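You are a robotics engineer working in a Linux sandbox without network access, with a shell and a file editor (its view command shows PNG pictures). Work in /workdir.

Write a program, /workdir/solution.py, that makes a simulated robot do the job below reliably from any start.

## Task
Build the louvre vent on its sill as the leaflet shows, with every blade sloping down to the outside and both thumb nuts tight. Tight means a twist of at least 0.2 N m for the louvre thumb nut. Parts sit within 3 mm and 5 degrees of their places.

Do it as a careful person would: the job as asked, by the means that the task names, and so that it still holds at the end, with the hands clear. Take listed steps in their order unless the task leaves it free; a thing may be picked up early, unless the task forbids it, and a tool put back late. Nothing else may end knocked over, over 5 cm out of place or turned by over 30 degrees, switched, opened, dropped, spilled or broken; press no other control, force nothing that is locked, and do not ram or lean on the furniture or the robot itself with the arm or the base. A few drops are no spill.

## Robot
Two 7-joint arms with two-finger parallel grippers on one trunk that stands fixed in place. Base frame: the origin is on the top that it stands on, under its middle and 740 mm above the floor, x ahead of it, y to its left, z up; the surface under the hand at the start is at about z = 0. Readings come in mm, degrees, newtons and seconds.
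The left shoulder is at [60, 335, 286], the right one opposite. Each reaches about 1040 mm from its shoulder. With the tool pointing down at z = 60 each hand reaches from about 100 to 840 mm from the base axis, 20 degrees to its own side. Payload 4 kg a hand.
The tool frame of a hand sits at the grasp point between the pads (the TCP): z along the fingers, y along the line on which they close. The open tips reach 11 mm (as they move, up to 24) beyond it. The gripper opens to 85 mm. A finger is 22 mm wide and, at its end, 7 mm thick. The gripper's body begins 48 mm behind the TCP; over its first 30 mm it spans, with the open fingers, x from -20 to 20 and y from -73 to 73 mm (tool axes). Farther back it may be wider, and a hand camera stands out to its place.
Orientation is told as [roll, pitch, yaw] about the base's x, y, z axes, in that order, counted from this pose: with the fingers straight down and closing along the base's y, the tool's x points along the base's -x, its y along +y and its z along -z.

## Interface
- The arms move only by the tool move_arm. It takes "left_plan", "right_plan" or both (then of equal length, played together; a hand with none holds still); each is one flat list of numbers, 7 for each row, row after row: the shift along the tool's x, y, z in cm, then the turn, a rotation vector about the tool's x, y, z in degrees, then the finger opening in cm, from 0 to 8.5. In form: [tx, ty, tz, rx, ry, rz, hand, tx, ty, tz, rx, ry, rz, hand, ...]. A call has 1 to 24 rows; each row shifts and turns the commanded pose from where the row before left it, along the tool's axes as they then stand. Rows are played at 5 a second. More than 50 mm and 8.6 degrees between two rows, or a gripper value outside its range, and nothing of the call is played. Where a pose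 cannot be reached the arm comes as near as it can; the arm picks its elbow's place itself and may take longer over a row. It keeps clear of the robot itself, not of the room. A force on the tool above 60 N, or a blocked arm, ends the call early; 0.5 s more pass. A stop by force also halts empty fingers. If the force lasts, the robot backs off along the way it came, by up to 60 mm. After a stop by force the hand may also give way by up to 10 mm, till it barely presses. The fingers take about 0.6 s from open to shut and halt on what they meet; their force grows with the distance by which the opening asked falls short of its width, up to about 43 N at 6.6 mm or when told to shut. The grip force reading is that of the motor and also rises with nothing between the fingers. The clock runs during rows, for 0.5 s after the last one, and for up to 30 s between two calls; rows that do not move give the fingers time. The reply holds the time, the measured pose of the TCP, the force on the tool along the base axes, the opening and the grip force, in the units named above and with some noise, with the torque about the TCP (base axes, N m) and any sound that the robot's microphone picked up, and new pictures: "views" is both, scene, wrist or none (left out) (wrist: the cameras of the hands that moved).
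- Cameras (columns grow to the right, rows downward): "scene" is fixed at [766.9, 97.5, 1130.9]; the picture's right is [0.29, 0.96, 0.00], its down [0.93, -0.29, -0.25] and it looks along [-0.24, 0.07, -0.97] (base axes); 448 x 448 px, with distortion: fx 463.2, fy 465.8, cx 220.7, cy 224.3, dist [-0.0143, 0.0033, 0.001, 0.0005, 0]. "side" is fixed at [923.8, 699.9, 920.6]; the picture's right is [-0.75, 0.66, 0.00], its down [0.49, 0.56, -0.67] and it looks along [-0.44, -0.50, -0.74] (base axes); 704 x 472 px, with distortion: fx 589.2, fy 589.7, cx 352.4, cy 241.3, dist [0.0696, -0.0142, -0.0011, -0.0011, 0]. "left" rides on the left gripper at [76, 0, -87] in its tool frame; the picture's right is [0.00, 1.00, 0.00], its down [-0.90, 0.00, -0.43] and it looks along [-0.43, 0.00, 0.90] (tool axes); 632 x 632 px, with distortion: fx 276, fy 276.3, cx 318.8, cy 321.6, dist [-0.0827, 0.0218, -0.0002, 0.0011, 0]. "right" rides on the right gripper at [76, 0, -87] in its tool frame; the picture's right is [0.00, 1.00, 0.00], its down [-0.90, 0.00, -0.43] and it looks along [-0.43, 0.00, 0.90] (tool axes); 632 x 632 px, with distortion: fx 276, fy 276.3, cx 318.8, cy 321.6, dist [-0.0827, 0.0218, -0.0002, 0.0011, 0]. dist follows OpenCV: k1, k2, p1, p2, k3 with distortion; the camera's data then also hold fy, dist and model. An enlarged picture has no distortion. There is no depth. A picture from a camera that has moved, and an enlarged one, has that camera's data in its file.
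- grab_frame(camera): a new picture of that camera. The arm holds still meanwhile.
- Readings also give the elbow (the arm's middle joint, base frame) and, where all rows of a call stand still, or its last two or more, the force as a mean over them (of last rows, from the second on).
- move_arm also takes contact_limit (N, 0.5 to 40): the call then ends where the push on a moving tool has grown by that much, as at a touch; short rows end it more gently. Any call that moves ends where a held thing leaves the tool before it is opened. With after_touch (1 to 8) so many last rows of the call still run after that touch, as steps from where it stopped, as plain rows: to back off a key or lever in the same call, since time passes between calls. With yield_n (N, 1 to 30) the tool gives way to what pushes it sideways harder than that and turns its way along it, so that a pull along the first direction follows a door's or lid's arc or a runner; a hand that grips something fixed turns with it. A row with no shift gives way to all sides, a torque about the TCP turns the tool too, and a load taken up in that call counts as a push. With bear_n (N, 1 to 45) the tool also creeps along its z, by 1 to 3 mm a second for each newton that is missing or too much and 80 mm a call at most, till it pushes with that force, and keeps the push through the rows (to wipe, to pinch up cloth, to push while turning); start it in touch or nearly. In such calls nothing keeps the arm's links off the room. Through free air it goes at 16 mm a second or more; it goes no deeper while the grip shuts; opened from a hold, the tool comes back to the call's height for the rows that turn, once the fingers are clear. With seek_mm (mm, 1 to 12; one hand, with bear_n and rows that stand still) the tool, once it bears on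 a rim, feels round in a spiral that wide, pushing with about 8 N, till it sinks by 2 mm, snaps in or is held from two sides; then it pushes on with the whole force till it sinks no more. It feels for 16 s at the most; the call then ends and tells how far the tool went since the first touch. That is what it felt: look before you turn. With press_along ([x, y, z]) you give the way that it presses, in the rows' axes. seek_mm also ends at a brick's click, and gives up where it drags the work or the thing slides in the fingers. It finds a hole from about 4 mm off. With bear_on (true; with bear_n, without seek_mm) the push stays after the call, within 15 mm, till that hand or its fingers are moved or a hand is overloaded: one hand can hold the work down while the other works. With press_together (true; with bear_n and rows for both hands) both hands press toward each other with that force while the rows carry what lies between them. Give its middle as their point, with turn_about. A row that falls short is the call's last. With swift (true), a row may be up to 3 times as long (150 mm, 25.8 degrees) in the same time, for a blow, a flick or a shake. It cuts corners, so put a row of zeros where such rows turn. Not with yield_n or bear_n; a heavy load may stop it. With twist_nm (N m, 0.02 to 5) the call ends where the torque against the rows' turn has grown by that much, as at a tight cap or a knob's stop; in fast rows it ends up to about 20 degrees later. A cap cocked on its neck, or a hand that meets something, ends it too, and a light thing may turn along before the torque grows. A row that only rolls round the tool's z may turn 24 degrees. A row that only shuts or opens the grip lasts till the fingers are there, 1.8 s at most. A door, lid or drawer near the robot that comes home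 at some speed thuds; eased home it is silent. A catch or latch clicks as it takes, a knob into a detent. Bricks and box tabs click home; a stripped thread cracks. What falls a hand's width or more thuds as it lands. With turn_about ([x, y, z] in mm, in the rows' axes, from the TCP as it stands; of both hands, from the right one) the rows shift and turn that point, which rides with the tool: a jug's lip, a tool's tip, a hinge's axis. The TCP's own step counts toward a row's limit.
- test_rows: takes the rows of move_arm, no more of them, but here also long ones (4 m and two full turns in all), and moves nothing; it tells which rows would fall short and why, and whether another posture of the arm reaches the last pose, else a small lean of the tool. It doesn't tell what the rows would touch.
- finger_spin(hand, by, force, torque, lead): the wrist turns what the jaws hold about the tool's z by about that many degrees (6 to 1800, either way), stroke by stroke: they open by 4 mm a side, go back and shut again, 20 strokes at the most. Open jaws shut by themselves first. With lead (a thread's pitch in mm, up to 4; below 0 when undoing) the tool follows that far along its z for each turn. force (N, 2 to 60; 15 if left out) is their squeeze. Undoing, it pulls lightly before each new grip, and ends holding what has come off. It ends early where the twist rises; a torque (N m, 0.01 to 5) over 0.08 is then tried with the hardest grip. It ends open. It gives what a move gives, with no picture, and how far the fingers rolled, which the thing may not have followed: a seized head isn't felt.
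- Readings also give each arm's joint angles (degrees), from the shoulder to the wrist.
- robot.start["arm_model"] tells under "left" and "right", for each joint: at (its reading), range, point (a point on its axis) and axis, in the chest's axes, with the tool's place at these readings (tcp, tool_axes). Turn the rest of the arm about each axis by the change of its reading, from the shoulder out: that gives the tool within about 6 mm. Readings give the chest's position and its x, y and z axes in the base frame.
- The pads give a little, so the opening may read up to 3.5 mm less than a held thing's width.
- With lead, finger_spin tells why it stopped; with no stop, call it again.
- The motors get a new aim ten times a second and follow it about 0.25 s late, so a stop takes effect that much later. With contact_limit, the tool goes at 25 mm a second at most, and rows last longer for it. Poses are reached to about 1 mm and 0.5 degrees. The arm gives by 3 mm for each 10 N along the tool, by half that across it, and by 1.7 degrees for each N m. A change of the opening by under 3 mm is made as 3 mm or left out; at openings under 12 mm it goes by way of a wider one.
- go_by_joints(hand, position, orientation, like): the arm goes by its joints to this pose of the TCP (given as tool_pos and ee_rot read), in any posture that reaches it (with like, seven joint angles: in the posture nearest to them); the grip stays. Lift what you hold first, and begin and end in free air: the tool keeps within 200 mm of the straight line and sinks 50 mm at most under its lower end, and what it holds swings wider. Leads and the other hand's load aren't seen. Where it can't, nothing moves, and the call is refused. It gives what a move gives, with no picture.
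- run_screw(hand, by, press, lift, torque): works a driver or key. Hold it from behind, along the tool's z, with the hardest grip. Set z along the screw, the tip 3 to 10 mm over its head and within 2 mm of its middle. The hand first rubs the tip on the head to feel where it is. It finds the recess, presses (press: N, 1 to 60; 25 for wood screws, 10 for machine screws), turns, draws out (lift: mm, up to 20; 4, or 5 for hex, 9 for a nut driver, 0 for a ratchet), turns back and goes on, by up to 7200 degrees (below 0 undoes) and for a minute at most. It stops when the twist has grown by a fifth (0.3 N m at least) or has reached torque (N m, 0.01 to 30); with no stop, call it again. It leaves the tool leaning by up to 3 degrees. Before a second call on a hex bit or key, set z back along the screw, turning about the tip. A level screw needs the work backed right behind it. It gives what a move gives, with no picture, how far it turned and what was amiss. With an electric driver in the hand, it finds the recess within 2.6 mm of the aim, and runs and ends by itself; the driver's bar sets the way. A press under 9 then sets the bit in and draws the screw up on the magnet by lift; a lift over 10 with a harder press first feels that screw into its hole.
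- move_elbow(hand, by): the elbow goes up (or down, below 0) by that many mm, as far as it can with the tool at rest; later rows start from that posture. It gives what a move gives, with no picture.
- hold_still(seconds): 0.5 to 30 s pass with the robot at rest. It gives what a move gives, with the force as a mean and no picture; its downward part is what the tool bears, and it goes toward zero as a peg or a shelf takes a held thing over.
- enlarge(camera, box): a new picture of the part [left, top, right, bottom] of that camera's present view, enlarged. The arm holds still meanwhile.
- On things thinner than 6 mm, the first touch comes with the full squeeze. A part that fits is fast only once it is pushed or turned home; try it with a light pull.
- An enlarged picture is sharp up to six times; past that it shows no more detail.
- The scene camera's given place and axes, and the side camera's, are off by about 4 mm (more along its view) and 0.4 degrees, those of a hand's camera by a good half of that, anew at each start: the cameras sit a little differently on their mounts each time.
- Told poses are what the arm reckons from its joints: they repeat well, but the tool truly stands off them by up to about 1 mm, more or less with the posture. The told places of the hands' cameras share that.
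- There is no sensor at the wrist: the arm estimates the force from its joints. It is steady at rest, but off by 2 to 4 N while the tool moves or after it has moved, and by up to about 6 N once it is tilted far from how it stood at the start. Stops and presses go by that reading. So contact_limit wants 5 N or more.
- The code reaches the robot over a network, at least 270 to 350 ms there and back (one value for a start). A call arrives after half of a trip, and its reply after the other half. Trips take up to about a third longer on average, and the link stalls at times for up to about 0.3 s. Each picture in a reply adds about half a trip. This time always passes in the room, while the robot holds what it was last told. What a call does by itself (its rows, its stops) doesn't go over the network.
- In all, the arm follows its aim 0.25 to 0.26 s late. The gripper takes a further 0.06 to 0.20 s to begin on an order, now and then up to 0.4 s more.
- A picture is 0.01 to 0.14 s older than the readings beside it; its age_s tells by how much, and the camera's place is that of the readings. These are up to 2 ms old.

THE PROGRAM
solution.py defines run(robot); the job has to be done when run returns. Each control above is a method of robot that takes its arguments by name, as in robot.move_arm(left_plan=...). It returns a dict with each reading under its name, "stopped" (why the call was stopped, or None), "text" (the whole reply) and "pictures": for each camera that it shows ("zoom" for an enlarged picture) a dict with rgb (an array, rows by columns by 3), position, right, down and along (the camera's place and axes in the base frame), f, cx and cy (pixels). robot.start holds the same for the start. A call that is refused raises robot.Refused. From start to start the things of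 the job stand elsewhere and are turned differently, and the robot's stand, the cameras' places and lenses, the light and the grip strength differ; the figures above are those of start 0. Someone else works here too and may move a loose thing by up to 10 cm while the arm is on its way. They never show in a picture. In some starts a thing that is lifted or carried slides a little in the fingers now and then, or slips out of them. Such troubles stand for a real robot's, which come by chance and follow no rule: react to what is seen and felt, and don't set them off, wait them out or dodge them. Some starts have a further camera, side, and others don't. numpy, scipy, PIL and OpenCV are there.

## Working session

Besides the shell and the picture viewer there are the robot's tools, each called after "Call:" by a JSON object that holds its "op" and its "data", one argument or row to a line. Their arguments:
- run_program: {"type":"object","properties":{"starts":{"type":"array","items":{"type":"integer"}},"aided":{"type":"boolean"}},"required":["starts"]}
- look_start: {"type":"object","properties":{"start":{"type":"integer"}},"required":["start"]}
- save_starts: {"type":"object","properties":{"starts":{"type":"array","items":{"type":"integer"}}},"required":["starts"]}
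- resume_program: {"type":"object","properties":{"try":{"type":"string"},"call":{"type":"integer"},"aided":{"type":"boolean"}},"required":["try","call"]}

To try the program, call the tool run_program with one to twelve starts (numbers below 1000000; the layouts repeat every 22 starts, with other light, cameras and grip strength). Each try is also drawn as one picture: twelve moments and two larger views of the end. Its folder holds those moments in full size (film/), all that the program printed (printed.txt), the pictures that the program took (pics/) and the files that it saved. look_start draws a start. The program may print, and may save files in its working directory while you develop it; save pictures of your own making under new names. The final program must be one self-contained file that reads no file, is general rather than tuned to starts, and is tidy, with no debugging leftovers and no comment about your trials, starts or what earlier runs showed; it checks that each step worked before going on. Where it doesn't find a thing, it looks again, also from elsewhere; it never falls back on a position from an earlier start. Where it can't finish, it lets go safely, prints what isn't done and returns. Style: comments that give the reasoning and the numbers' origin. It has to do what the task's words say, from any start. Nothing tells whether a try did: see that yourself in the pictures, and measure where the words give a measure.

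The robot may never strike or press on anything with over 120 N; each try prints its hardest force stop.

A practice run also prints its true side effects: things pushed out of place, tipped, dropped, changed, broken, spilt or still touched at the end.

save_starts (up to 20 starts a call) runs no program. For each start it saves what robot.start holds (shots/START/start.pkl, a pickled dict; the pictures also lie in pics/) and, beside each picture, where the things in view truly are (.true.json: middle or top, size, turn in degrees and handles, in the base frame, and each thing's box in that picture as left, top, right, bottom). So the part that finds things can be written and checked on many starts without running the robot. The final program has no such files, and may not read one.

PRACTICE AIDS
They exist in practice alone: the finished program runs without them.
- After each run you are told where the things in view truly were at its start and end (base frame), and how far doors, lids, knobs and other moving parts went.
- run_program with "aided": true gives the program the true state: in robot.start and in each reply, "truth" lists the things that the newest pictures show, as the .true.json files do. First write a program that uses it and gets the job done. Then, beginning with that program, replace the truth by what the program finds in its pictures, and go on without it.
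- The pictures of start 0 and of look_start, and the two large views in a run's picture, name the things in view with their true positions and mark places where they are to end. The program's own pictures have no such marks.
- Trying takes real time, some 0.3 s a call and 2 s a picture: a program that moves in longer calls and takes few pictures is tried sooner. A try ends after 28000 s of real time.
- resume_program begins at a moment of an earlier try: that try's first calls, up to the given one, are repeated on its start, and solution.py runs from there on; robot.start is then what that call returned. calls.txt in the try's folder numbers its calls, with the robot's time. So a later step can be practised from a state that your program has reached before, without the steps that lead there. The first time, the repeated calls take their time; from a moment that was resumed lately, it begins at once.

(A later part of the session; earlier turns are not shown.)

```bash
cd /workdir && wc -l src/*.py && cat mk.py && cat src/a_base.py src/b_shapes.py
```

```text
   160 src/a_base.py
   214 src/b_shapes.py
   566 src/c_vision.py
   359 src/d_arm.py
   217 src/e_plan.py
   271 src/f_job.py
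   453 src/g_build.py
   141 src/z_dev.py
  2381 total
# usage: mk.py [LAST] [state.pkl]  -> solution.py (development build)
import sys,glob,base64,pickle
s=''.join(open(f).read() for f in sorted(glob.glob('/workdir/src/*.py')))
open('/workdir/sol.py','w').write(s)
import os
s=s.replace('DROPS = 0','DROPS = '+os.environ.get('DROPS','0'))
if len(sys.argv)>1: s=s.replace('LAST = 99',f'LAST = {sys.argv[1]}')
if len(sys.argv)>2:
    b=open(sys.argv[2],'rb').read(); print('resume at call',pickle.loads(b)['n'])
    s=s.replace('STATE = None',f'STATE = {base64.b64encode(b)!r}')
open('/workdir/solution.py','w').write(s)
"""Builds the louvre vent as its leaflet shows.

Order: four times a pair of holders and a blade, then the two jamb channels, the head and the
two thumb nuts.  Every part is found by fitting its edges to hand-camera pictures, looked at
again just before it is gripped, measured in the fingers, set down by touch and checked by eye.

Lengths are mm, angles degrees, forces N.  Poses are 4 x 4 matrices in the robot's base frame.
The sill's own frame: x runs from the black holders' post to the grey holders' post, y points
to the inside (away from the OUTSIDE label), z is up and starts on the table.
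"""
import collections
import contextlib
import copy
import functools
import heapq
import itertools

import cv2
import numpy as np
from scipy import ndimage
from scipy.spatial import ConvexHull
from scipy.spatial.transform import Rotation

cv2.setNumThreads(1)    # the pictures are small: more threads only wait for each other

X, Y, Z = np.eye(3)
DOWN = np.diag([-1.0, 1.0, -1.0])   # the tool's axes when its orientation reads [0, 0, 0]


class Trouble(Exception):
    """A step did not work; the text says what was seen or felt."""


class Refusal(Trouble):
    """The robot would not take a call."""


class Slipped(Trouble):
    """What a hand held has left its fingers."""


# ------------------------------------------------------------------------------------ geometry

def unit(v):
    v = np.asarray(v, float)
    return v / np.linalg.norm(v, axis=-1, keepdims=True)


def pose(position=(0, 0, 0), axes=None):
    T = np.eye(4)
    T[:3, 3] = position
    if axes is not None:
        T[:3, :3] = axes
    return T


def shift(x=0.0, y=0.0, z=0.0):
    return pose((x, y, z))


def turn(axis, degrees):
    return pose(axes=Rotation.from_rotvec(np.asarray(axis) * degrees, degrees=True).as_matrix())


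def twist(six):
    """The small motion with this shift and rotation vector."""
    return pose(six[:3], Rotation.from_rotvec(six[3:], degrees=True).as_matrix())


def inverse(T):
    return pose(-T[:3, :3].T @ T[:3, 3], T[:3, :3].T)


def carry(T, points):
    return np.asarray(points) @ T[:3, :3].T + T[:3, 3]


def apart(A, B):
    """Shift and rotation vector that lead from pose A to pose B, in A's axes."""
    D = inverse(A) @ B
    return np.r_[D[:3, 3], Rotation.from_matrix(D[:3, :3]).as_rotvec(degrees=True)]


def between(A, B, share):
    return A @ twist(apart(A, B) * share)


def distance(A, B):
    return float(np.linalg.norm(A[:3, 3] - B[:3, 3]))


def angle(A, B):
    return float(np.linalg.norm(apart(A, B)[3:]))


def ramp(value, low, high):
    return np.clip((value - low) / (high - low), 0, 1)


def box(x, y, z, T=np.eye(4)):
    """A box between these limits as 15 numbers: middle, half sizes, axes."""
    limits = np.sort(np.array([x, y, z], float), axis=1)
    return np.r_[carry(T, limits.mean(1)), (limits[:, 1] - limits[:, 0]) / 2, T[:3, :3].ravel()]


def column(x, y, radius, z):
    """An upright eight-sided column as four boxes."""
    return np.array([box((-radius, radius), (-0.42 * radius, 0.42 * radius), z, shift(x, y) @ turn(Z, a))
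                     for a in range(0, 180, 45)])


def move_boxes(T, boxes):
    """Boxes (k, 15) carried by one pose, or by n poses to give (n, k, 15)."""
    R, t = T[..., None, :3, :3], T[..., None, :3, 3]
    middle = (R @ boxes[:, :3, None])[..., 0] + t
    axes = R @ boxes[:, 6:].reshape(-1, 3, 3)
    return np.concatenate([middle, np.broadcast_to(boxes[:, 3:6], middle.shape),
                           axes.reshape(middle.shape[:-1] + (9,))], -1)


def box_corners(b):
    signs = np.array(list(itertools.product((-1, 1), repeat=3)))
    return (signs * b[3:6]) @ b[6:].reshape(3, 3).T + b[:3]


def box_planes(b):
    normals = np.r_[b[6:].reshape(3, 3).T, -b[6:].reshape(3, 3).T]
    return np.c_[normals, -normals @ b[:3] - np.tile(b[3:6], 2)]


def point_gaps(points, boxes):
    """Distances (n, k) from points to boxes."""
    local = np.einsum('nki,kij->nkj', points[:, None] - boxes[:, :3], boxes[:, 6:].reshape(-1, 3, 3))
    return np.linalg.norm(np.maximum(np.abs(local) - boxes[:, 3:6], 0), axis=-1)


def box_gaps(a, b):
    """Gaps between boxes, pair by pair: the widest along the 15 axes that can separate them."""
    Ra, Rb = a[:, 6:].reshape(-1, 3, 3).swapaxes(1, 2), b[:, 6:].reshape(-1, 3, 3).swapaxes(1, 2)
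    crossed = np.cross(Ra[:, :, None], Rb[:, None]).reshape(-1, 9, 3)
    size = np.linalg.norm(crossed, axis=-1, keepdims=True)
    axes = np.concatenate([Ra, Rb, crossed / np.maximum(size, 1e-3)], 1)
    gap = np.abs(axes @ (b[:, :3] - a[:, :3])[..., None])
    gap -= np.abs(axes @ Ra.swapaxes(1, 2)) @ a[:, 3:6, None] + np.abs(axes @ Rb.swapaxes(1, 2)) @ b[:, 3:6, None]
    gap[:, 6:][size < 1e-3] = -np.inf
    return gap[..., 0].max(1)


def blocked(points, eye, solids):
    """Which points have one of these convex solids (arrays of planes) between them and the eye."""
    hidden = np.zeros(len(points), bool)
    for planes in solids:
        height = points @ planes[:, :3].T + planes[:, 3] + 0.1
        slope = (eye - points) @ planes[:, :3].T
        share = -height / np.where(np.abs(slope) < 1e-9, 1e-9, slope)
        enter = np.where(slope < 0, share, 0).max(1).clip(0)
        hidden |= enter < np.where(slope >= 0, share, 1).min(1).clip(None, 1)
    return hidden


# --------------------------------------------------------------------------------------- parts
# All sizes were triangulated from enlarged hand-camera pictures of the parts.

SILL_TOP = 20.0
POST_X = 112.5          # the posts stand this far either side of the sill's middle
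POST_TOP = 179.5
STUD_TOP = 198.0
PITCH = 40.0            # a holder's height
FRAME_TOP = SILL_TOP + 4 * PITCH
HEAD_FOOT = FRAME_TOP - 7   # the head's skirt reaches down over the channels
NUT_FOOT = HEAD_FOOT + 12
THREAD_START = 192.0    # a nut drops this far over its stud before the thread takes
RACK_FLOOR = 8.0        # the blades' lower edges in their rack
SLOTS = (-52.5, -17.5, 17.5, 52.5)


def prism(axis, low, high, outline):
    """Corners of a convex outline, given in the other two axes, drawn out along an axis."""
    return np.array([np.insert(np.array(p, float), axis, end) for end in (low, high) for p in outline])


def block(x, y, z):
    return box_corners(box(x, y, z))


def circle(radius, x=0.0, y=0.0, sides=16):
    a = np.arange(sides) * 2 * np.pi / sides
    return np.c_[x + radius * np.cos(a), y + radius * np.sin(a)]


def drawn(outline, z, up=1):
    """A closed line on a level face: the rim of a hole, say."""
    return np.c_[outline, np.full(len(outline), z)], up * Z


class Shape:
    """A part as convex solids, with the edges that a camera can see on it.

    points, tangents: samples of the edges; faces: the normals of the two faces at each;
    inside: points well within the outline from any side; boxes: what the planner keeps clear of;
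    skin: points spread evenly over its convex hull, with their normals; lumps: the solids' corners;
    stripes: for a thing that is told by its stripes, points on them and points between them.
    """

    def __init__(self, colour, solids, rims, boxes, spacing, stripes=None):
        self.colour, self.stripes = colour, stripes
        self.boxes = np.array(boxes)
        self.corners = np.concatenate(solids)
        self.middle = (self.corners.min(0) + self.corners.max(0)) / 2
        self.radius = np.linalg.norm(self.corners - self.middle, axis=1).max()
        hulls = [ConvexHull(s) for s in solids]
        self.solids = [np.unique(h.equations.round(6), axis=0) for h in hulls]
        edges = []
        for k, hull in enumerate(hulls):
            for i, j in zip(*np.nonzero(hull.neighbors > np.arange(len(hull.neighbors))[:, None])):
                normals = hull.equations[[i, hull.neighbors[i, j]], :3]
                if normals[0] @ normals[1] < 0.999:
                    edges.append((*hull.points[np.delete(hull.simplices[i], j)], normals, k))
        for line, normal in rims:
            edges += [(a, b, np.array([normal, normal]), -1) for a, b in zip(line, np.roll(line, 1, 0))]
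        samples = []
        for a, b, normals, owner in edges:
            n = max(1, round(np.linalg.norm(b - a) / spacing))
            for p in a + (b - a) * (np.arange(n)[:, None] + 0.5) / n:
                # Where two solids meet there is a seam, not an edge.
                if owner < 0 or not any(k != owner and (s[:, :3] @ p + s[:, 3]).max() < 0.05
                                        for k, s in enumerate(self.solids)):
                    samples.append((p, unit(b - a), normals, owner < 0, np.linalg.norm(b - a) / n))
        self.points, self.tangents, self.faces, self.rim, self.length = map(np.array, zip(*samples))
        self.sharp = self.rim | ((self.faces[:, 0] * self.faces[:, 1]).sum(1) < 0.76)
        random = np.random.default_rng(0)
        cloud = random.uniform(self.corners.min(0), self.corners.max(0), (4000, 3))
        within = np.any([(cloud @ s[:, :3].T + s[:, 3]).max(1) < 0 for s in self.solids], 0)
        self.inside = stripes[0] if stripes else cloud[within][:48]
        self.lumps = solids
        hull = ConvexHull(self.corners)
        facets = hull.points[hull.simplices]
        areas = np.linalg.norm(np.cross(facets[:, 1] - facets[:, 0], facets[:, 2] - facets[:, 0]), axis=1)
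        chosen = np.searchsorted(np.cumsum(areas) / areas.sum(), (np.arange(64) + 0.5) / 64)
        self.skin = (random.dirichlet((1, 1, 1), 64)[:, None] @ facets[chosen])[:, 0], hull.equations[chosen, :3]

    def edges_seen(self, T, eye, others=()):
        """Indices of the edge samples that show from the eye, and which of them are outline."""
        local = carry(inverse(T), eye)
        facing = (self.faces * unit(local - self.points)[:, None]).sum(-1) > 0.02
        outline = facing[:, 0] != facing[:, 1]
        index = np.nonzero(outline | (self.sharp & facing[:, 0]))[0]
        index = index[~blocked(self.points[index], local, self.solids)]
        index = index[~blocked(carry(T, self.points[index]), eye, others)]
        return index, outline[index]


def holder_shape(side, colour):
    """Origin: the foot of the bore.  The ledge faces -side * x and falls toward -y at 45 degrees."""
    ledge = (-21 * side, -10 * side)
    solids = [prism(1, -20, 20, [(x * side, z) for x, z in ((-10, 0), (10, 0), (10, 40), (-8, 40), (-10, 37))]),
              prism(0, *ledge, [(-14, 0), (20, 0), (20, 34), (16, 34), (-14, 4)]),
              prism(0, *ledge, [(-20, 0), (-14, 0), (-14, 4), (-20, 10)])]
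    bore = [(-4.3, -9.3), (4.3, -9.3), (4.3, 9.3), (-4.3, 9.3)]
    return Shape(colour, solids, [drawn(bore, 40), drawn(bore, 0, -1)],
                 [box((-10, 10), (-20, 20), (0, 40)), box(ledge, (-20, 20), (0, 34))], 2.5)


def sill_shape():
    end = POST_X + 28
    solids = [prism(0, -end, end, [(28, 0), (28, SILL_TOP), (-25, SILL_TOP), (-34, 14), (-34, 0)])]
    boxes, rims = [box((-end - 16, end + 16), (-50, 44), (0, 12)), box((-end, end), (-34, 28), (0, SILL_TOP))], []
    for s in (-1, 1):
        x = s * POST_X
        solids.append(prism(0, x - 4, x + 4, [(-9, SILL_TOP), (9, SILL_TOP), (9, POST_TOP - 4), (6.5, POST_TOP),
                                              (-6.5, POST_TOP), (-9, POST_TOP - 4)]))
        solids.append(np.r_[prism(2, POST_TOP, STUD_TOP - 1, circle(3, x)), drawn(circle(2, x), STUD_TOP)[0]])
        boxes += [box((x - 4, x + 4), (-9, 9), (0, POST_TOP)), box((x - 3, x + 3), (-3, 3), (0, STUD_TOP))]
        # The wooden stops at the corners, each with a hexagon screw.
        for y, t in ((28.2, 1), (-34.2, -1)):
            solids.append(block((s * (end - 22), s * (end + 0.2)), (y, y + 16 * t), (0, 10)))
            solids.append(block((s * (end + 0.2), s * (end + 16.2)), (y - 10 * t, y + 16 * t), (0, 10)))
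            rims.append(drawn(circle(2.7, s * (end + 8.2), y + 8 * t, 6), 12))
    return Shape('green', solids, rims, boxes, 4.0)


def channel_shape():
    """Origin: the middle of its foot.  It is open toward +x; the flanges' ends are chamfered."""
    solids = [block((-16, -14), (-22.5, 22.5), (0, 160))]
    solids += [prism(2, 0, 160, [(x, s * y) for x, y in ((-14, 20.5), (13, 20.5), (16, 22), (16, 22.5), (-14, 22.5))])
               for s in (-1, 1)]
    return Shape('green', solids, [], [box((-16, 16), (-22.5, 22.5), (0, 160))], 4.0)


# The leaflet is an A3 board that leans back by 30 degrees; its origin is the middle of its foot.
LEAN_BACK = turn(X, -30)
# Its dark patches (left, right, bottom, top, how dark): title, the two large views, the 12 steps.
PRINT = [(-197, -7, 274, 293, 0.8), (-18, 58, 20, 78, 0.8), (86, 195, 33, 57, 1.0), (82, 163, 84, 92, 0.5)] + [
    (80 * (k % 5) + a, 80 * (k % 5) + b, c - 87.5 * (k // 5), d - 87.5 * (k // 5), share) for k in range(12)
    for a, b, c, d, share in ((-192, -130, 193, 222, 0.55), (-190, -132, 222, 238, 0.25),
                              (-200, -192, 253, 270, 0.7), (-165, -123, 253, 270, 0.4))]
SHAPES = {
    'grey holder': holder_shape(1, 'grey'),
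    'black holder': holder_shape(-1, 'black'),
    'sill': sill_shape(),
    'channel': channel_shape(),
    'blade': Shape('cream', [block((-101, 101), (-2.25, 2.25), (0, 45))], [],
                   [box((-101, 101), (-2, 2), (0, 45))], 3.0),
    'rack': Shape('cream', [block((-101, 101), (y - 2, y + 2), (RACK_FLOOR, RACK_FLOOR + 45)) for y in SLOTS], [],
                  [box((-80, 80), (-75, 75), (0, 25))], 5.0,
                  [np.array(list(itertools.product(range(-88, 89, 16), ys, [RACK_FLOOR + 45]))) for ys in (SLOTS, (-35, 0, 35))]),
    'head': Shape('green', [block((-128.5, 128.5), (-26, 26), (0, 12))],
                  [drawn(circle(3.8, s * POST_X, 0, 12), 12) for s in (-1, 1)],
                  [box((-128.5, 128.5), (-26, 26), (0, 12))], 4.0),
    'nut': Shape('brass', [np.r_[prism(2, 4.7, 15.2, circle(13.6, sides=24)), drawn(circle(12.9, sides=24), 16)[0]],
                           prism(2, 0, 4.7, circle(8))],
                 [drawn(circle(3.4, sides=12), 16), drawn(circle(3.4, sides=12), 1, -1), drawn(circle(4.3, sides=12), 0, -1)],
                 [box((-13, 13), (-13, 13), (0, 16))], 3.0),
    'leaflet': Shape('cream', [carry(LEAN_BACK, block((-210, 210), (0, 2), (1, 302)))], [],
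                     [box((-212, 212), (-2, 6), (0, 304), LEAN_BACK), box((-212, 212), (80, 190), (0, 130))], 12.0),
}


def resting(kind):
    """The poses in which a part can lie on the table, its middle over the origin; upright first."""
    shape = SHAPES[kind]
    downs = {'holder': (-Z, X, -X, Y, -Y, Z), 'nut': (-Z, X, Z), 'channel': (-Z, X, -X, Y), 'blade': (-Y,)}
    poses = [pose(axes=Rotation.align_vectors([-Z], [down])[0].as_matrix()) @ pose(-shape.middle)
             for down in downs.get(kind.split()[-1], (-Z,))]
    return [shift(z=-carry(T, shape.corners)[:, 2].min()) @ T for T in poses]


def twins(kind, T):
    """The poses that look just like this one, but call for other grasps."""
    turns = {'blade': (X, (0, 180)), 'channel': (X, (0, 180)), 'nut': (Z, range(0, 180, 30))}
    axis, angles = turns.get(kind, (Z, (0,)))
    return [T @ pose(SHAPES[kind].middle) @ turn(axis, a) @ pose(-SHAPES[kind].middle) for a in angles]


def quarter_turns(kind, T):
    """0 for a part that stands upright, 1 on its side, 2 on its head.  A blade is used as it lies."""
    return 0 if kind == 'blade' else min(round(np.arccos(U[2, 2].clip(-1, 1)) * 2 / np.pi) for U in twins(kind, T))


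def spins_freely(kind, T):
    return kind == 'nut' and T[2, 2] ** 2 > 0.9


class Thing:
    """Something on the table.  Its pose is where it was last seen or put."""

    def __init__(self, kind, where):
        self.kind, self.shape, self.pose = kind, SHAPES[kind], where
        self.faint = False      # it was once taken for gone while it was there
        self.searches = 0       # how often it has been looked for in vain

    def middle(self):
        return carry(self.pose, self.shape.middle)

    def boxes(self):
        return move_boxes(self.pose, self.shape.boxes)

    def solids(self):
        # The rack is known by the blades in it, but these are things of their own.
        return [] if self.kind == 'rack' else [planes @ inverse(self.pose) for planes in self.shape.solids]


def joined(things):
    """One shape, in the base frame, with the edges and solids of all these things."""
    whole = copy.copy(things[0].shape)
    whole.points = np.concatenate([carry(t.pose, t.shape.points) for t in things])
    for name in ('tangents', 'faces'):
        setattr(whole, name, np.concatenate([getattr(t.shape, name) @ t.pose[:3, :3].T for t in things]))
    for name in ('rim', 'sharp', 'length'):
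        setattr(whole, name, np.concatenate([getattr(t.shape, name) for t in things]))
    whole.solids = [planes for t in things for planes in t.solids()]
    return whole
```

```bash
cd /workdir && cat src/c_vision.py
```

```text
# -------------------------------------------------------------------------------------- vision

BINS = 8    # edge directions told apart in the search
CAMERA_SLACK = (2.0, 2.0, 3.0, 0.3, 0.3, 0.3)   # how far a hand's camera may sit off its told pose


class Picture:
    """One picture with its camera.  Work is done on the logarithm of the colours, so that an
    edge or a hue counts the same in shade as in light."""

    def __init__(self, data, wood=None, fix=np.eye(4)):
        self.told = pose(data['position'], Rotation.from_matrix(
            np.array([data['right'], data['down'], data['along']]).T).as_matrix())
        self.focal = np.array([data['f'], data.get('fy', data['f'])])
        self.centre = np.array([data['cx'], data['cy']])
        self.dist = data.get('dist')
        self.rgb = np.asarray(data['rgb'], np.uint8)
        self.size = np.array(self.rgb.shape[1::-1])
        self.free = np.ones(self.rgb.shape[:2], np.uint8)   # 0 where the robot is in the way
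        self.cache = {}
        self.set_fix(fix)
        self.wood = self.table_colour(wood)

    def set_fix(self, fix):
        self.frame = self.told @ fix
        self.eye = self.frame[:3, 3]

    def project(self, points, frame=None):
        frame = self.frame if frame is None else frame
        local = (points - frame[:3, 3]) @ frame[:3, :3]
        xy = np.clip(local[..., :2] / np.maximum(local[..., 2:], 1.0), -2, 2)
        if self.dist is not None:
            k1, k2, p1, p2, k3 = self.dist
            x, y = xy[..., 0], xy[..., 1]
            r = x * x + y * y
            grow = 1 + r * (k1 + r * (k2 + r * k3))
            xy = np.stack([x * grow + 2 * p1 * x * y + p2 * (r + 2 * x * x),
                           y * grow + p1 * (r + 2 * y * y) + 2 * p2 * x * y], -1)
        return xy * self.focal + self.centre

    def scale(self, point):
        """Pixels per mm at a point."""
        return self.focal[0] / max((point - self.eye) @ self.frame[:3, 2], 30.0)

    def sample(self, image, uv, smooth=True):
        maps = np.ascontiguousarray(uv, np.float32).reshape(-1, uv.shape[-2], 2)
        out = cv2.remap(image, maps, None, cv2.INTER_LINEAR if smooth else cv2.INTER_NEAREST,
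                        borderMode=cv2.BORDER_REPLICATE if smooth else cv2.BORDER_CONSTANT)
        return out.reshape(uv.shape[:-1] + image.shape[2:])

    def shows(self, points):
        uv = self.project(points)
        return (self.sample(self.free, uv, False) > 0) & ((uv > 3) & (uv < self.size - 4)).all(-1)

    def outline(self, corners):
        ahead = ((corners - self.eye) @ self.frame[:3, 2]).max() > 0
        return cv2.convexHull((self.project(corners) if ahead else np.zeros((1, 2))).astype(np.int32))

    def cover(self, corners):
        """Marks the outline of something that hides what lies behind it."""
        cv2.fillConvexPoly(self.free, self.outline(corners), 0)

    def smooth(self, blur, part=np.s_[:]):
        # The offset of 10 grey levels keeps the grain of black areas from counting as edges.
        return cv2.GaussianBlur(self.rgb[part].astype(np.float32), (0, 0), blur) + 10

    def log(self, blur, step=1):
        return np.log(self.smooth(blur)[::step, ::step])

    def table_colour(self, known):
        """The table's colour, against which all others are told: the warmest third of what lies
        in front of the robot, or what matches the hue that this camera is known to give it."""
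        if known is None:
            log = self.log(1.0)
            grid = np.stack(np.meshgrid(np.arange(60, 620, 6.0), np.arange(-350, 400, 6.0), [0.0]), -1).reshape(-1, 3)
            colours = self.sample(log, self.project(grid))[self.shows(grid)]
            colours = colours if len(colours) > 200 else log[::6, ::6].reshape(-1, 3)
            warmth = colours @ [2, -1, -1]
            return np.median(colours[warmth >= np.percentile(warmth, 65)], 0)
        colours = self.log(1.0, 6).reshape(-1, 3) - known
        alike = np.abs(colours - colours[:, 1:2]).max(1) < 0.08
        return known + (np.median(colours[alike, 1]) if alike.sum() > 300 else 0)

    def paint(self, colour, uv):
        """How much these pixels look like this colour, 0 to 1.  Against the table, the parts'
        red/green and blue/green ratios measure (logarithms): green -0.7, 0.1; holders -0.17, 0.4;
        blades -0.1, 0.2; brass 0, -0.4."""
        if colour not in self.cache:
            d = self.log(1.0) - self.wood.astype(np.float32)
            light, red, blue = d[..., 1], d[..., 0] - d[..., 1], d[..., 2] - d[..., 1]
            plain = ramp(red, -0.45, -0.3)
            self.cache[colour] = np.uint8(255 * {
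                'green': lambda: ramp(-red - 0.4 * blue, 0.1, 0.28),
                'black': lambda: plain * ramp(blue, 0.1, 0.24) * ramp(-light, 0.15, 0.55),
                'grey': lambda: plain * ramp(blue, 0.12, 0.26) * ramp(light, -1.1, -0.7),
                'cream': lambda: plain * ramp(blue - red, 0.08, 0.2) * ramp(-blue, -0.42, -0.32) * ramp(light, -0.6, 0.1),
                'brass': lambda: np.maximum(ramp(-blue, 0.08, 0.25), ramp(light, 0.45, 0.7)) * plain,
            }[colour]())
        return self.sample(self.cache[colour], uv) / np.float32(255)

    def evidence(self, tolerance):
        """For each edge direction, how surely (0 to 255) there is such an edge within this many
        pixels; and how many pixels make one cell of these maps."""
        step = max(1, round(tolerance / 1.4))
        spread = tolerance > 0.5
        if (step, spread) not in self.cache:
            log = self.log(max(0.8, 0.5 * step), step)
            gx, gy = cv2.Sobel(log, -1, 1, 0, scale=0.25), cv2.Sobel(log, -1, 0, 1, scale=0.25)
            xx, xy, yy = (gx * gx).mean(2), (gx * gy).mean(2), (gy * gy).mean(2)
            maps = []
            for a in np.arange(BINS) * np.pi / BINS:
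                c, s = np.float32(np.cos(a)), np.float32(np.sin(a))
                across = np.maximum(c * c * xx + 2 * c * s * xy + s * s * yy, 0)
                edge = np.maximum(np.sqrt(across) - 1.5 * np.sqrt(np.maximum(xx + yy - across, 0)) - 0.015, 0)
                edge = edge / (edge + 0.07)
                if spread:
                    edge = 0.7 * cv2.dilate(edge, cv2.getStructuringElement(cv2.MORPH_CROSS, (3, 3))) + 0.3 * cv2.blur(edge, (3, 3))
                maps.append(np.uint8(255 * edge))
            self.cache[step, spread] = np.array(maps)
        return self.cache[step, spread], step


def edge_samples(picture, shape, T, others=(), most=None):
    """The shape's visible edge samples: points, pixels, normals in the picture (pointing out of
    the shape where they are outline), whether they are outline, and how much each counts."""
    index, outline = shape.edges_seen(T, picture.eye, others)
    points = carry(T, shape.points[index])
    uv = picture.project(points)
    along = picture.project(points + 0.2 * shape.tangents[index] @ T[:3, :3].T) - uv
    normals = along[:, ::-1] * [1, -1] / np.maximum(np.linalg.norm(along, axis=1, keepdims=True), 1e-9)
    out = picture.project(points + 0.2 * shape.faces[index].sum(1) @ T[:3, :3].T) - uv
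    normals[(normals * out).sum(1) < 0] *= -1
    weights = shape.length[index] * np.where(shape.rim[index], 1.5, np.where(outline, 1.0, 0.6))
    # The edges across a long part are short, but they alone tell where it is lengthwise.
    spread = (normals.T * weights) @ normals / max(weights.sum(), 1e-9) + 0.01 * np.eye(2)
    weights *= np.sqrt((normals @ np.linalg.inv(spread) * normals).sum(1))
    if most and len(index) > most:
        keep = np.searchsorted(np.cumsum(weights) / weights.sum(), (np.arange(most) + 0.5) / most)
        return points[keep], uv[keep], normals[keep], outline[keep], np.ones(most)
    return points, uv, normals, outline, weights


def match(picture, shape, T, shifts, tolerance, others=()):
    """How well the shape fits the picture, 0 to 1, for each of these shifts (n, 3) of its pose.

    Edges count most; its colour has to fill the outline and to end there.  What is hidden or
    outside the picture counts as a poor match, so that a clear view wins over a doubtful one."""
    points, uv, normals, outline, weights = edge_samples(picture, shape, T, others, 160)
    if len(points) < 12:
        return np.zeros(len(shifts))
    scale = picture.scale(points.mean(0))
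    maps, step = picture.evidence(tolerance * scale)

    def shifted(points, uv):
        rates = np.stack([picture.project(points + e) - uv for e in np.eye(3)], 1)
        return (uv[:, None] + shifts @ rates).astype(np.float32)

    def mean(values, uv, weights, unknown):
        seen = picture.sample(picture.free, uv, False)
        return weights @ np.where(seen, values, unknown) / max(weights.sum(), 1e-9)

    at = shifted(points, uv)
    bins = np.round(np.arctan2(normals[:, 1], normals[:, 0]) * BINS / np.pi).astype(int) % BINS
    cell = np.clip(np.rint(at / step).astype(np.int32), 0, np.array(maps.shape[:0:-1]) - 1)
    edges = mean(maps[bins[:, None], cell[..., 1], cell[..., 0]] / 255, at, weights, 0.3)
    body = carry(T, shape.inside)
    body = body[~blocked(body, picture.eye, others)]
    fill = beyond = 0.5
    if len(body):
        within = shifted(body, picture.project(body))
        fill = mean(picture.paint(shape.colour, within), within, np.ones(len(body)), 0.4)
    if outline.any():
        past = at[outline] + (normals[outline] * (2 + 2 * tolerance * scale))[:, None].astype(np.float32)
        beyond = mean(picture.paint(shape.colour, past), past, np.ones(len(past)), 0.5)
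    return edges * (0.35 + 0.65 * fill) * (1 - 0.3 * beyond)


def search(pictures, shape, T, axis, turns, plane, reach, step, others=()):
    """The best match among turns about an axis through the shape's middle and shifts of up to
    reach along the two directions of a plane.  Gives the score and the pose."""
    steps = np.arange(-round(reach / step), round(reach / step) + 1) * step
    shifts = np.array(list(itertools.product(steps, steps))) @ np.array(plane)
    middle = pose(carry(T, shape.middle))
    best = (-1.0, T)
    for degrees in turns:
        turned = middle @ turn(axis, degrees) @ inverse(middle) @ T
        scores = np.mean([match(p, shape, turned, shifts, 0.7 * step, others) for p in pictures], 0)
        if scores.max() > best[0]:
            best = (float(scores.max()), pose(shifts[scores.argmax()]) @ turned)
    return best


def home_in(pictures, shape, T, axis, plane, reach, swing, others=(), finest=0.6):
    """search in ever finer steps, from a pose that is right within reach and swing."""
    middle = carry(T, shape.middle)
    finest = max(finest, 0.7 / max(p.scale(middle) for p in pictures))
    arm = np.linalg.norm(np.cross(carry(T, shape.corners) - middle, axis), axis=1).max()
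    step = max(reach / 6, finest)
    while True:
        degrees = np.degrees(1.6 * step / arm)
        n = int(np.ceil(swing / degrees))
        turns = np.arange(-n, n + 1) * swing / max(n, 1)
        score, T = search(pictures, shape, T, axis, turns, plane, reach, step, others)
        if step <= finest:
            return score, T
        reach, swing, step = 1.5 * step, min(swing, 1.2 * degrees), max(step / 2.5, finest)


def proposals(pictures, shape, rest, middle, reach, count):
    """Poses on the table, within reach of middle, where the shape's colour fills its outline.

    The pictures are laid out on level planes, where moving the shape only shifts its points."""
    cell = 4.0 if shape.radius < 100 else 7.0
    pad = int(shape.radius / cell) + 6
    n = int(reach / cell)
    steps = np.arange(-n - pad, n + pad + 1) * cell
    grid = np.stack(np.meshgrid(middle[0] + steps, middle[1] + steps, indexing='ij'), -1)
    rest = pose(-carry(rest, shape.middle) * [1, 1, 0]) @ rest
    inside, corners = carry(rest, shape.inside), carry(rest, shape.corners)
    (x0, y0, _), (x1, y1, top) = corners.min(0) - 9, corners.max(0) + [9, 9, 0]
    around = [(x, y, top) for s in np.linspace(0, 1, 5) for x, y in (
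        (x0 + s * (x1 - x0), y0), (x0 + s * (x1 - x0), y1), (x0, y0 + s * (y1 - y0)), (x1, y0 + s * (y1 - y0)))]
    around, against = (carry(rest, shape.stripes[1]), 1.0) if shape.stripes else (around, 0.7)
    points = np.r_[inside, around]
    weights = np.r_[np.full(len(inside), 1 / len(inside)), np.full(len(around), -against / len(around))]
    rise = max(8.0, top / 8)
    levels = np.round(points[:, 2] / rise).astype(int)
    planes = {}
    for level in set(levels):
        at = np.dstack([grid, np.full(grid.shape[:2], level * rise)])
        total, views = 0.02, 0.1
        for picture in pictures:
            uv = picture.project(at)
            # Steep views count most: in them things hide least of each other.
            seen = picture.sample(picture.free, uv, False) * unit(picture.eye - at)[..., 2] ** 4
            total, views = total + seen * picture.paint(shape.colour, uv), views + seen
        planes[level] = cv2.blur((total / views).astype(np.float32), (2, 2))
    yaws = np.arange(0, 360, 30 if shape.radius < 40 else 15 if shape.radius < 100 else 6)
    scores = np.zeros((len(yaws), 2 * n + 1, 2 * n + 1), np.float32)
    for score, yaw in zip(scores, yaws):
        cells = np.round(carry(turn(Z, yaw), points)[:, :2] / cell).astype(int).clip(-pad, pad) + pad
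        for (i, j), level, weight in zip(cells, levels, weights):
            score += np.float32(weight) * planes[level][i:i + 2 * n + 1, j:j + 2 * n + 1]
    best = scores.max(0)
    peaks = np.argwhere((best >= ndimage.maximum_filter(best, 7)) & (best > 0.06))
    peaks = sorted(peaks, key=lambda p: -best[tuple(p)])[:count]
    return [shift(*grid[i + pad, j + pad]) @ turn(Z, yaws[scores[:, i, j].argmax()]) @ rest for i, j in peaks]


def in_sight(picture, shape, T, others=()):
    """The share of the shape that the picture would show."""
    body = carry(T, shape.inside)
    return np.mean(picture.shows(body) & ~blocked(body, picture.eye, others))


def best_views(pictures, shape, T, others=(), most=3):
    """The pictures that show most of the shape, largest and from above."""
    middle = carry(T, shape.middle)
    worth = [in_sight(p, shape, T, others) ** 2 * np.sqrt(min(p.scale(middle), 2)) * unit(p.eye - middle)[2]
             for p in pictures]
    return [pictures[k] for k in np.argsort(worth)[::-1][:most] if worth[k] > max(0.5 * max(worth), 0.1)]


def in_the_way(things, shape, T, pictures):
    """The solids of those things that may hide some of the shape in these pictures."""
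    middle, solids = carry(T, shape.middle), []
    rays = np.concatenate([np.linspace(middle, middle + 400 * unit(p.eye - middle), 30) for p in pictures])
    for thing in things:
        if point_gaps(rays, thing.boxes()).min() < shape.radius + 15:
            solids += thing.solids()
    return solids


def detect(pictures, kind, middle, reach, count, rest=np.eye(4), things=()):
    """Up to count (score, pose) of a kind of thing that rests on the table, the best first.
    things: what is known to be there; it hides what is behind it and takes up its room."""
< truncated lines 277-330 >
...urn np.maximum(said, 0.2 * picture.sample(self.hides, uv, False) - 0.3) * picture.sample(self.open, uv, False)

    def rate(self, shape, axes, middles, tolerance):
        """How well the shape accounts for the picture in each of many poses, right within tolerance mm."""
        picture, tolerance = self.picture, tolerance * self.picture.scale(middles.mean(0))
        eyes = (picture.eye - middles)[:, None] @ axes + shape.middle

        def placed(points):
            return (points - shape.middle) @ axes.swapaxes(1, 2) + middles[:, None]

        # The fill counts by the area that it covers, so it is best where it covers all there is.
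        points, normals = shape.skin
        colour = picture.sample(cv2.GaussianBlur(self.colour, (0, 0), 0.5 * tolerance), picture.project(placed(points)), False)
        fill = 4 * (np.maximum((unit(eyes - points) * normals).sum(-1), 0) * colour).mean(1)
        some = np.nonzero(shape.sharp)[0]
        some = some[np.linspace(0, len(some) - 1, 64).astype(int)]
        shown = (((eyes - shape.points[some])[:, :, None] * shape.faces[some]).sum(-1) > 0).any(-1)
        edges = self.edges(placed(shape.points[some]), shape.tangents[some] @ axes.swapaxes(1, 2), tolerance)
        return 0.5 * fill + 2 * (edges * shown).mean(1)

    def segments(self):
        """The longest straight edges that nothing known accounts for, as rays (n, 2, 3) to their ends."""
        picture = self.picture
        grey = np.uint8(np.clip(110 * (picture.log(0.6).mean(2) - 3.2), 0, 255))
        found = cv2.createLineSegmentDetector().detect(grey)[0]
        ends = np.zeros((1, 2, 2), np.float32) if found is None else found.reshape(-1, 2, 2)
        new = picture.sample(self.open, np.linspace(ends[:, 0], ends[:, 1], 12, axis=1), False).mean(1)
        ends = ends[np.argsort(-np.linalg.norm(ends[:, 1] - ends[:, 0], axis=1) * ramp(new, 0.3, 0.6))[:100]]
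        xy = cv2.undistortPoints(((ends - picture.centre) / picture.focal).reshape(-1, 1, 2), np.eye(3),
                                 np.array(picture.dist if picture.dist is not None else np.zeros(5), float))
        return np.c_[xy[:, 0], np.ones(len(xy))].reshape(-1, 2, 3) @ picture.frame[:3, :3].T


def straight_edges(clues, middle, reach, longest, count):
    """Straight edges in space, (n, 2, 3), that no known thing accounts for.  Any two segments from
    two pictures give one; those are kept that all pictures bear out best."""
    lines = []
    for (eye, rays), (other, others) in itertools.permutations([(c.picture.eye, c.segments()) for c in clues], 2):
        normals = np.cross(others[:, 0], others[:, 1])
        depths = ((other - eye) @ normals.T) / (rays @ normals.T + 1e-12)
        ends = (eye + depths[..., None] * rays[:, :, None]).swapaxes(1, 2)
        # The second segment has to show the same stretch of the line, or nearly.
        shared = (unit(ends.mean(2) - other) * unit(others.mean(1))).sum(-1) > (unit(others[:, 0]) * unit(others[:, 1])).sum(1)
        lines.append(ends[shared])
    lines = np.concatenate(lines)
    lengths = np.linalg.norm(lines[:, 1] - lines[:, 0], axis=1)
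    within = (np.abs(lines[..., 2] - 110) < 114) & (np.linalg.norm(lines[..., :2] - middle[:2], axis=-1) < reach)
    lines = lines[within.all(1) & (lengths > longest / 8) & (lengths < 1.1 * longest)][:30000]
    if not len(lines):
        return lines
    points, run = np.linspace(lines[:, 0], lines[:, 1], 12, axis=1), lines[:, 1] - lines[:, 0]
    said = sum(clue.edges(points, unit(run)[:, None], 1.4).mean(1) for clue in clues)
    return lines[np.argsort(-said * np.linalg.norm(run, axis=1) ** 0.5)[:count]]


def patches(clues, middle, reach, count):
    """The places, on the table or above it, where the pictures agree on colour that nothing known
    accounts for; the plainest first."""
    steps = np.arange(-reach, reach, 7.0)
    grid = np.stack(np.meshgrid(middle[0] + steps, middle[1] + steps, np.arange(3, CEILING + 20, 9), indexing='ij'), -1)
    votes = np.zeros(grid.shape[:3], np.float32)
    for clue in clues:
        for k in range(grid.shape[2]):
            votes[..., k] += clue.picture.sample(clue.colour, clue.picture.project(grid[:, :, k]), False)
    votes = ndimage.gaussian_filter(votes, 0.7) - grid[..., 2] / 1000
    peaks = np.argwhere((votes >= ndimage.maximum_filter(votes, 11)) & (votes > 0.3))
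    return [grid[tuple(p)] for p in sorted(peaks, key=lambda p: -votes[tuple(p)])[:count]]


def detect_askew(pictures, kind, middle, reach, things, random):
    """As detect, for a part that may lie anyhow and on other things.  Poses are drawn that put an
    edge of it on a straight edge, or its body on a patch of its colour; then they are bred: the
    best are kept and varied, ever more finely."""
    shape = SHAPES[kind]
    if len(pictures) < 2:
        return []
    clues = [Clues(picture, shape.colour, things) for picture in pictures]
    size = np.ptp(shape.corners, axis=0) / 2
    arms = np.sqrt((size ** 2).sum() - size ** 2)   # how far it reaches out from each of its axes
    axes, middles = [], []
    for line in straight_edges(clues, middle, reach, 2 * size.max(), 40) if kind != 'nut' else ():
        k = random.choice(np.nonzero(shape.sharp)[0], 300)
        run = unit(line[1] - line[0]) * random.choice((-1, 1), (300, 1))
        # A half turn about the line midway between two directions takes the one to the other.
        turns = Rotation.from_rotvec(run * random.uniform(0, 2 * np.pi, (300, 1))) * Rotation.from_rotvec(
            np.pi * unit(run + shape.tangents[k] + 1e-9))
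        axes.append(turns.as_matrix())
        middles.append(line.mean(0) - turns.apply(shape.points[k] - shape.middle))
    for place in patches(clues, middle, reach, 4):
        turns = Rotation.random(1000, random)
        axes.append(turns.as_matrix())
        middles.append(place + turns.apply(random.uniform(-0.7, 0.7, (1000, 3)) * size))
    if not axes:
        return []
    axes, middles = np.concatenate(axes), np.concatenate(middles)
    quarters = Rotation.create_group('O')
    quarters = quarters[np.argsort(quarters.magnitude())]
    for tolerance in np.repeat([4.5, 3, 2, 1.3], 6):
        sunk = np.maximum((axes[:, 2] @ (shape.middle - shape.corners).T).max(1) - middles[:, 2], 0)
        scores = np.concatenate([sum(clue.rate(shape, axes[k:k + 1200], middles[k:k + 1200], tolerance) for clue in clues)
                                 for k in range(0, len(axes), 1200)]) - sunk / 10
        # Up to six families are kept, each of poses with much the same ends.
        order, families = np.argsort(-scores), []
        while len(order) and len(families) < 6:
            reaches = np.abs(axes[order] * size).sum(2)
            kin = np.linalg.norm(np.c_[middles[order] - middles[order[0]], reaches - reaches[0]], axis=1) < 0.4 * shape.radius
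            families.append(order[kin][:8])
            order = order[~kin]
        best = np.concatenate(families)
        parents = np.r_[best, random.choice(best, 1100)]
        change = random.normal(0, 1, (len(parents), 6)) * (random.random((len(parents), 6)) < 0.5)
        change *= tolerance * np.exp(random.normal(-0.2, 0.8, (len(parents), 1)))
        # A part looks much the same after a quarter or half turn, so some are turned that far.
        flips = quarters[random.integers(24, size=len(parents)) * (random.random(len(parents)) < 0.15)]
        turns = (flips * Rotation.from_rotvec(change[:, 3:] / arms)).as_matrix()
        change[:len(best)], turns[:len(best)] = 0, np.eye(3)
        winners = [pose(middles[family[0]], axes[family[0]]) @ pose(-shape.middle) for family in families]
        middles = middles[parents] + (axes[parents] @ (change[:, :3] * np.sqrt(size / size.min()))[..., None])[..., 0]
        axes = axes[parents] @ turns
    found = []
    for T in winners:
        others = in_the_way(things, shape, T, pictures)
        T = refine(pictures, shape, T, np.r_[3, 3, 3, np.degrees(3 / arms)], 3, others)[0]
        if can_rest(shape, T, things):
            found.append(home_in(pictures, shape, T, Z, (X, Y), 1, 0, others))
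    return sorted(found, key=lambda f: -f[0])


def can_rest(shape, T, things):
    """Whether a part in this pose would touch the table or a known thing, and reach into neither."""
    body, edges = carry(T, shape.inside), carry(T, shape.points)
    buried = [(body @ planes[:, :3].T + planes[:, 3]).max(1) < -0.5 for thing in things for planes in thing.solids()]
    gap = hand_clearance(T[None], shape.boxes, np.concatenate([t.boxes() for t in things]))[0]
    return edges[:, 2].min() > -2.5 and np.any(buried, 0).mean() < 0.07 and gap < 6


def find_leaflet(pictures):
    """The leaflet's pose, by the layout of its print: the outline alone is too often hidden.
    Gives it as detect does; the score is the factor by which it beats the best pose elsewhere."""
    x, up = np.meshgrid(np.arange(-200, 201, 12.5), np.arange(10, 300, 17.0))
    ink = np.clip(sum(share * ramp(x, a - 6, a + 6) * ramp(-x, -b - 6, -b + 6) * ramp(up, c - 6, c + 6)
                      * ramp(-up, -d - 6, -d + 6) for a, b, c, d, share in PRINT), 0, 1)
    ink -= ndimage.gaussian_filter(ink, 1.8)
    points = carry(LEAN_BACK, np.dstack([x, 0 * x, up]))
    cell, pad = 7.0, 42
    grid = np.stack(np.meshgrid(np.arange(-350 - pad * cell, 950 + pad * cell, cell),
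                                np.arange(-750 - pad * cell, 750 + pad * cell, cell), indexing='ij'), -1)
    n, m = grid.shape[0] - 2 * pad, grid.shape[1] - 2 * pad
    planes = np.zeros((len(points),) + grid.shape[:2], np.float32)
    for picture in pictures:
        grey = picture.log(1.5)[..., 1].copy()
        for plane, row in zip(planes, points):
            at = np.dstack([grid, np.full(grid.shape[:2], row[0, 2])])
            light = picture.sample(grey, picture.project(at))
            plane += picture.shows(at) * np.tanh(3 * (cv2.GaussianBlur(light, (0, 0), 3.5) - light))
    yaws = np.arange(0, 360, 3)
    scores = np.zeros((len(yaws), n, m), np.float32)
    for score, yaw in zip(scores, yaws):
        cells = np.round(carry(turn(Z, yaw), points)[..., :2] / cell).astype(int) + pad
        for row, k in zip(*np.nonzero(np.abs(ink) > 0.12)):
            i, j = cells[row, k]
            score += np.float32(ink[row, k]) * planes[row, i:i + n, j:j + m]
    k, i, j = np.unravel_index(scores.argmax(), scores.shape)
    best = scores.max()
    scores[:, max(i - 6, 0):i + 7, max(j - 6, 0):j + 7] = 0
    T = shift(*grid[i + pad, j + pad]) @ turn(Z, yaws[k])
    return [(best / scores.max(), refine(pictures, SHAPES['leaflet'], T, (8, 8, 0, 0, 0, 3), 14)[0])]


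def overlap(kind_a, A, kind_b, B):
    a, b = move_boxes(A, SHAPES[kind_a].boxes), move_boxes(B, SHAPES[kind_b].boxes)
    return box_gaps(np.repeat(a, len(b), 0), np.tile(b, (len(a), 1))).min() < (8 if kind_a == kind_b == 'blade' else -5)


def edges_across(picture, uv, normals, span, width):
    """The edges within span pixels along each normal: their offsets and strengths, (n, k) each."""
    step = max(0.5, span / 14)
    t = np.arange(-16, 17) * step
    sideways = np.linspace(-width, width, 5)[:, None, None, None] * (normals[:, None, ::-1] * [1, -1])
    at = uv[:, None] + t[:, None] * normals[:, None] + sideways
    (left, top), (right, bottom) = (np.maximum(limit, 0).astype(int) for limit in (at.min((0, 1, 2)) - 4, at.max((0, 1, 2)) + 5))
    profile = picture.sample(picture.smooth(max(0.6, 0.8 * step), np.s_[top:bottom, left:right]), at - (left, top)).mean(0)
    slope = np.linalg.norm(profile[:, 2:] - profile[:, :-2], axis=-1)
    before, here, after = slope[:, :-2], slope[:, 1:-1], slope[:, 2:]
    peak = (here > before) & (here >= after)
    offsets = t[2:-2] + step * np.where(peak, (before - after) / np.minimum(2 * (before + after - 2 * here), -1e-6), 0)
    contrast = np.maximum(here / np.linalg.norm(profile[:, 2:-2], axis=-1) - 0.012, 0)
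    return offsets, peak * contrast / (contrast + 0.08)


def refine(pictures, shape, T, slack, span, others=(), frame=None, calibrate=False):
    """Least-squares fit of the shape's edges to the pictures, from a pose that is right within
    span mm.  slack: how far the pose may be off (0: not at all) along and about the axes of frame,
    else its own through its middle.  With calibrate, the camera's seat on the hand is fitted too.

    Gives the pose and the share of the visible edges that was found on it."""
    first, pivot = T, pose(shape.middle) if frame is None else inverse(T) @ frame
    prior = np.r_[np.maximum(slack, 1e-4), CAMERA_SLACK if calibrate else np.full(6, 1e-4)]
    share = 0.0
    for blur in span * 0.5 ** np.arange(1, max(2.5, np.log2(span / 0.12))):
        lines = []
        for picture in pictures:
            points, uv, normals, _, worth = edge_samples(picture, shape, T, others)
            keep = picture.shows(points) if len(points) else []
            if np.sum(keep) < 5:
                continue
            points, uv, normals, worth = points[keep], uv[keep], normals[keep], worth[keep]
            scale = picture.scale(points.mean(0))
            sigma = max(blur * scale, 0.5)
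            offsets, strengths = edges_across(picture, uv, normals, 3 * sigma, min(0.4 * shape.length.mean() * scale, 8))
            # How each point's place across its edge changes with the pose and with the camera's seat.
            pull = np.stack([((picture.project(points + 0.1 * e) - uv) * normals).sum(1) for e in np.eye(3)], 1) * 10
            rates = [sign * np.c_[pull @ F[:3, :3], np.radians(np.cross(points - F[:3, 3], pull)) @ F[:3, :3]]
                     for sign, F in ((1, T @ pivot), (-1, picture.frame))]
            # A picture's errors are not independent: it counts as 35 points at the most.
            worth *= min(len(points), 35) / worth.sum()
            lines.append((np.hstack(rates), offsets, strengths, np.full(len(points), sigma), worth))
        if not lines:
            return T, 0.0
        rates, offsets, strengths, sigma, worth = (np.concatenate(a) for a in zip(*lines))
        fix = inverse(pictures[0].told) @ pictures[0].frame
        gone = np.r_[apart(first @ pivot, T @ pivot), apart(np.eye(4), fix) * calibrate]
        change = np.zeros(12)
        for _ in range(6):
            near = strengths * np.exp(-0.5 * ((offsets - (rates @ change)[:, None]) / sigma[:, None]) ** 2)
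            total = near.sum(1)
            weights = worth * total / (total + 0.15) / sigma ** 2
            change = np.linalg.solve((rates.T * weights) @ rates + np.diag(prior ** -2.0),
                                     (rates.T * weights) @ ((near * offsets).sum(1) / (total + 1e-9)) - gone / prior ** 2)
        share = float(worth @ (total > 0.1) / worth.sum())
        T = T @ pivot @ twist(change[:6]) @ inverse(pivot)
        if calibrate:
            for picture in pictures:
                picture.set_fix(fix @ twist(change[6:]))
    return T, share
```

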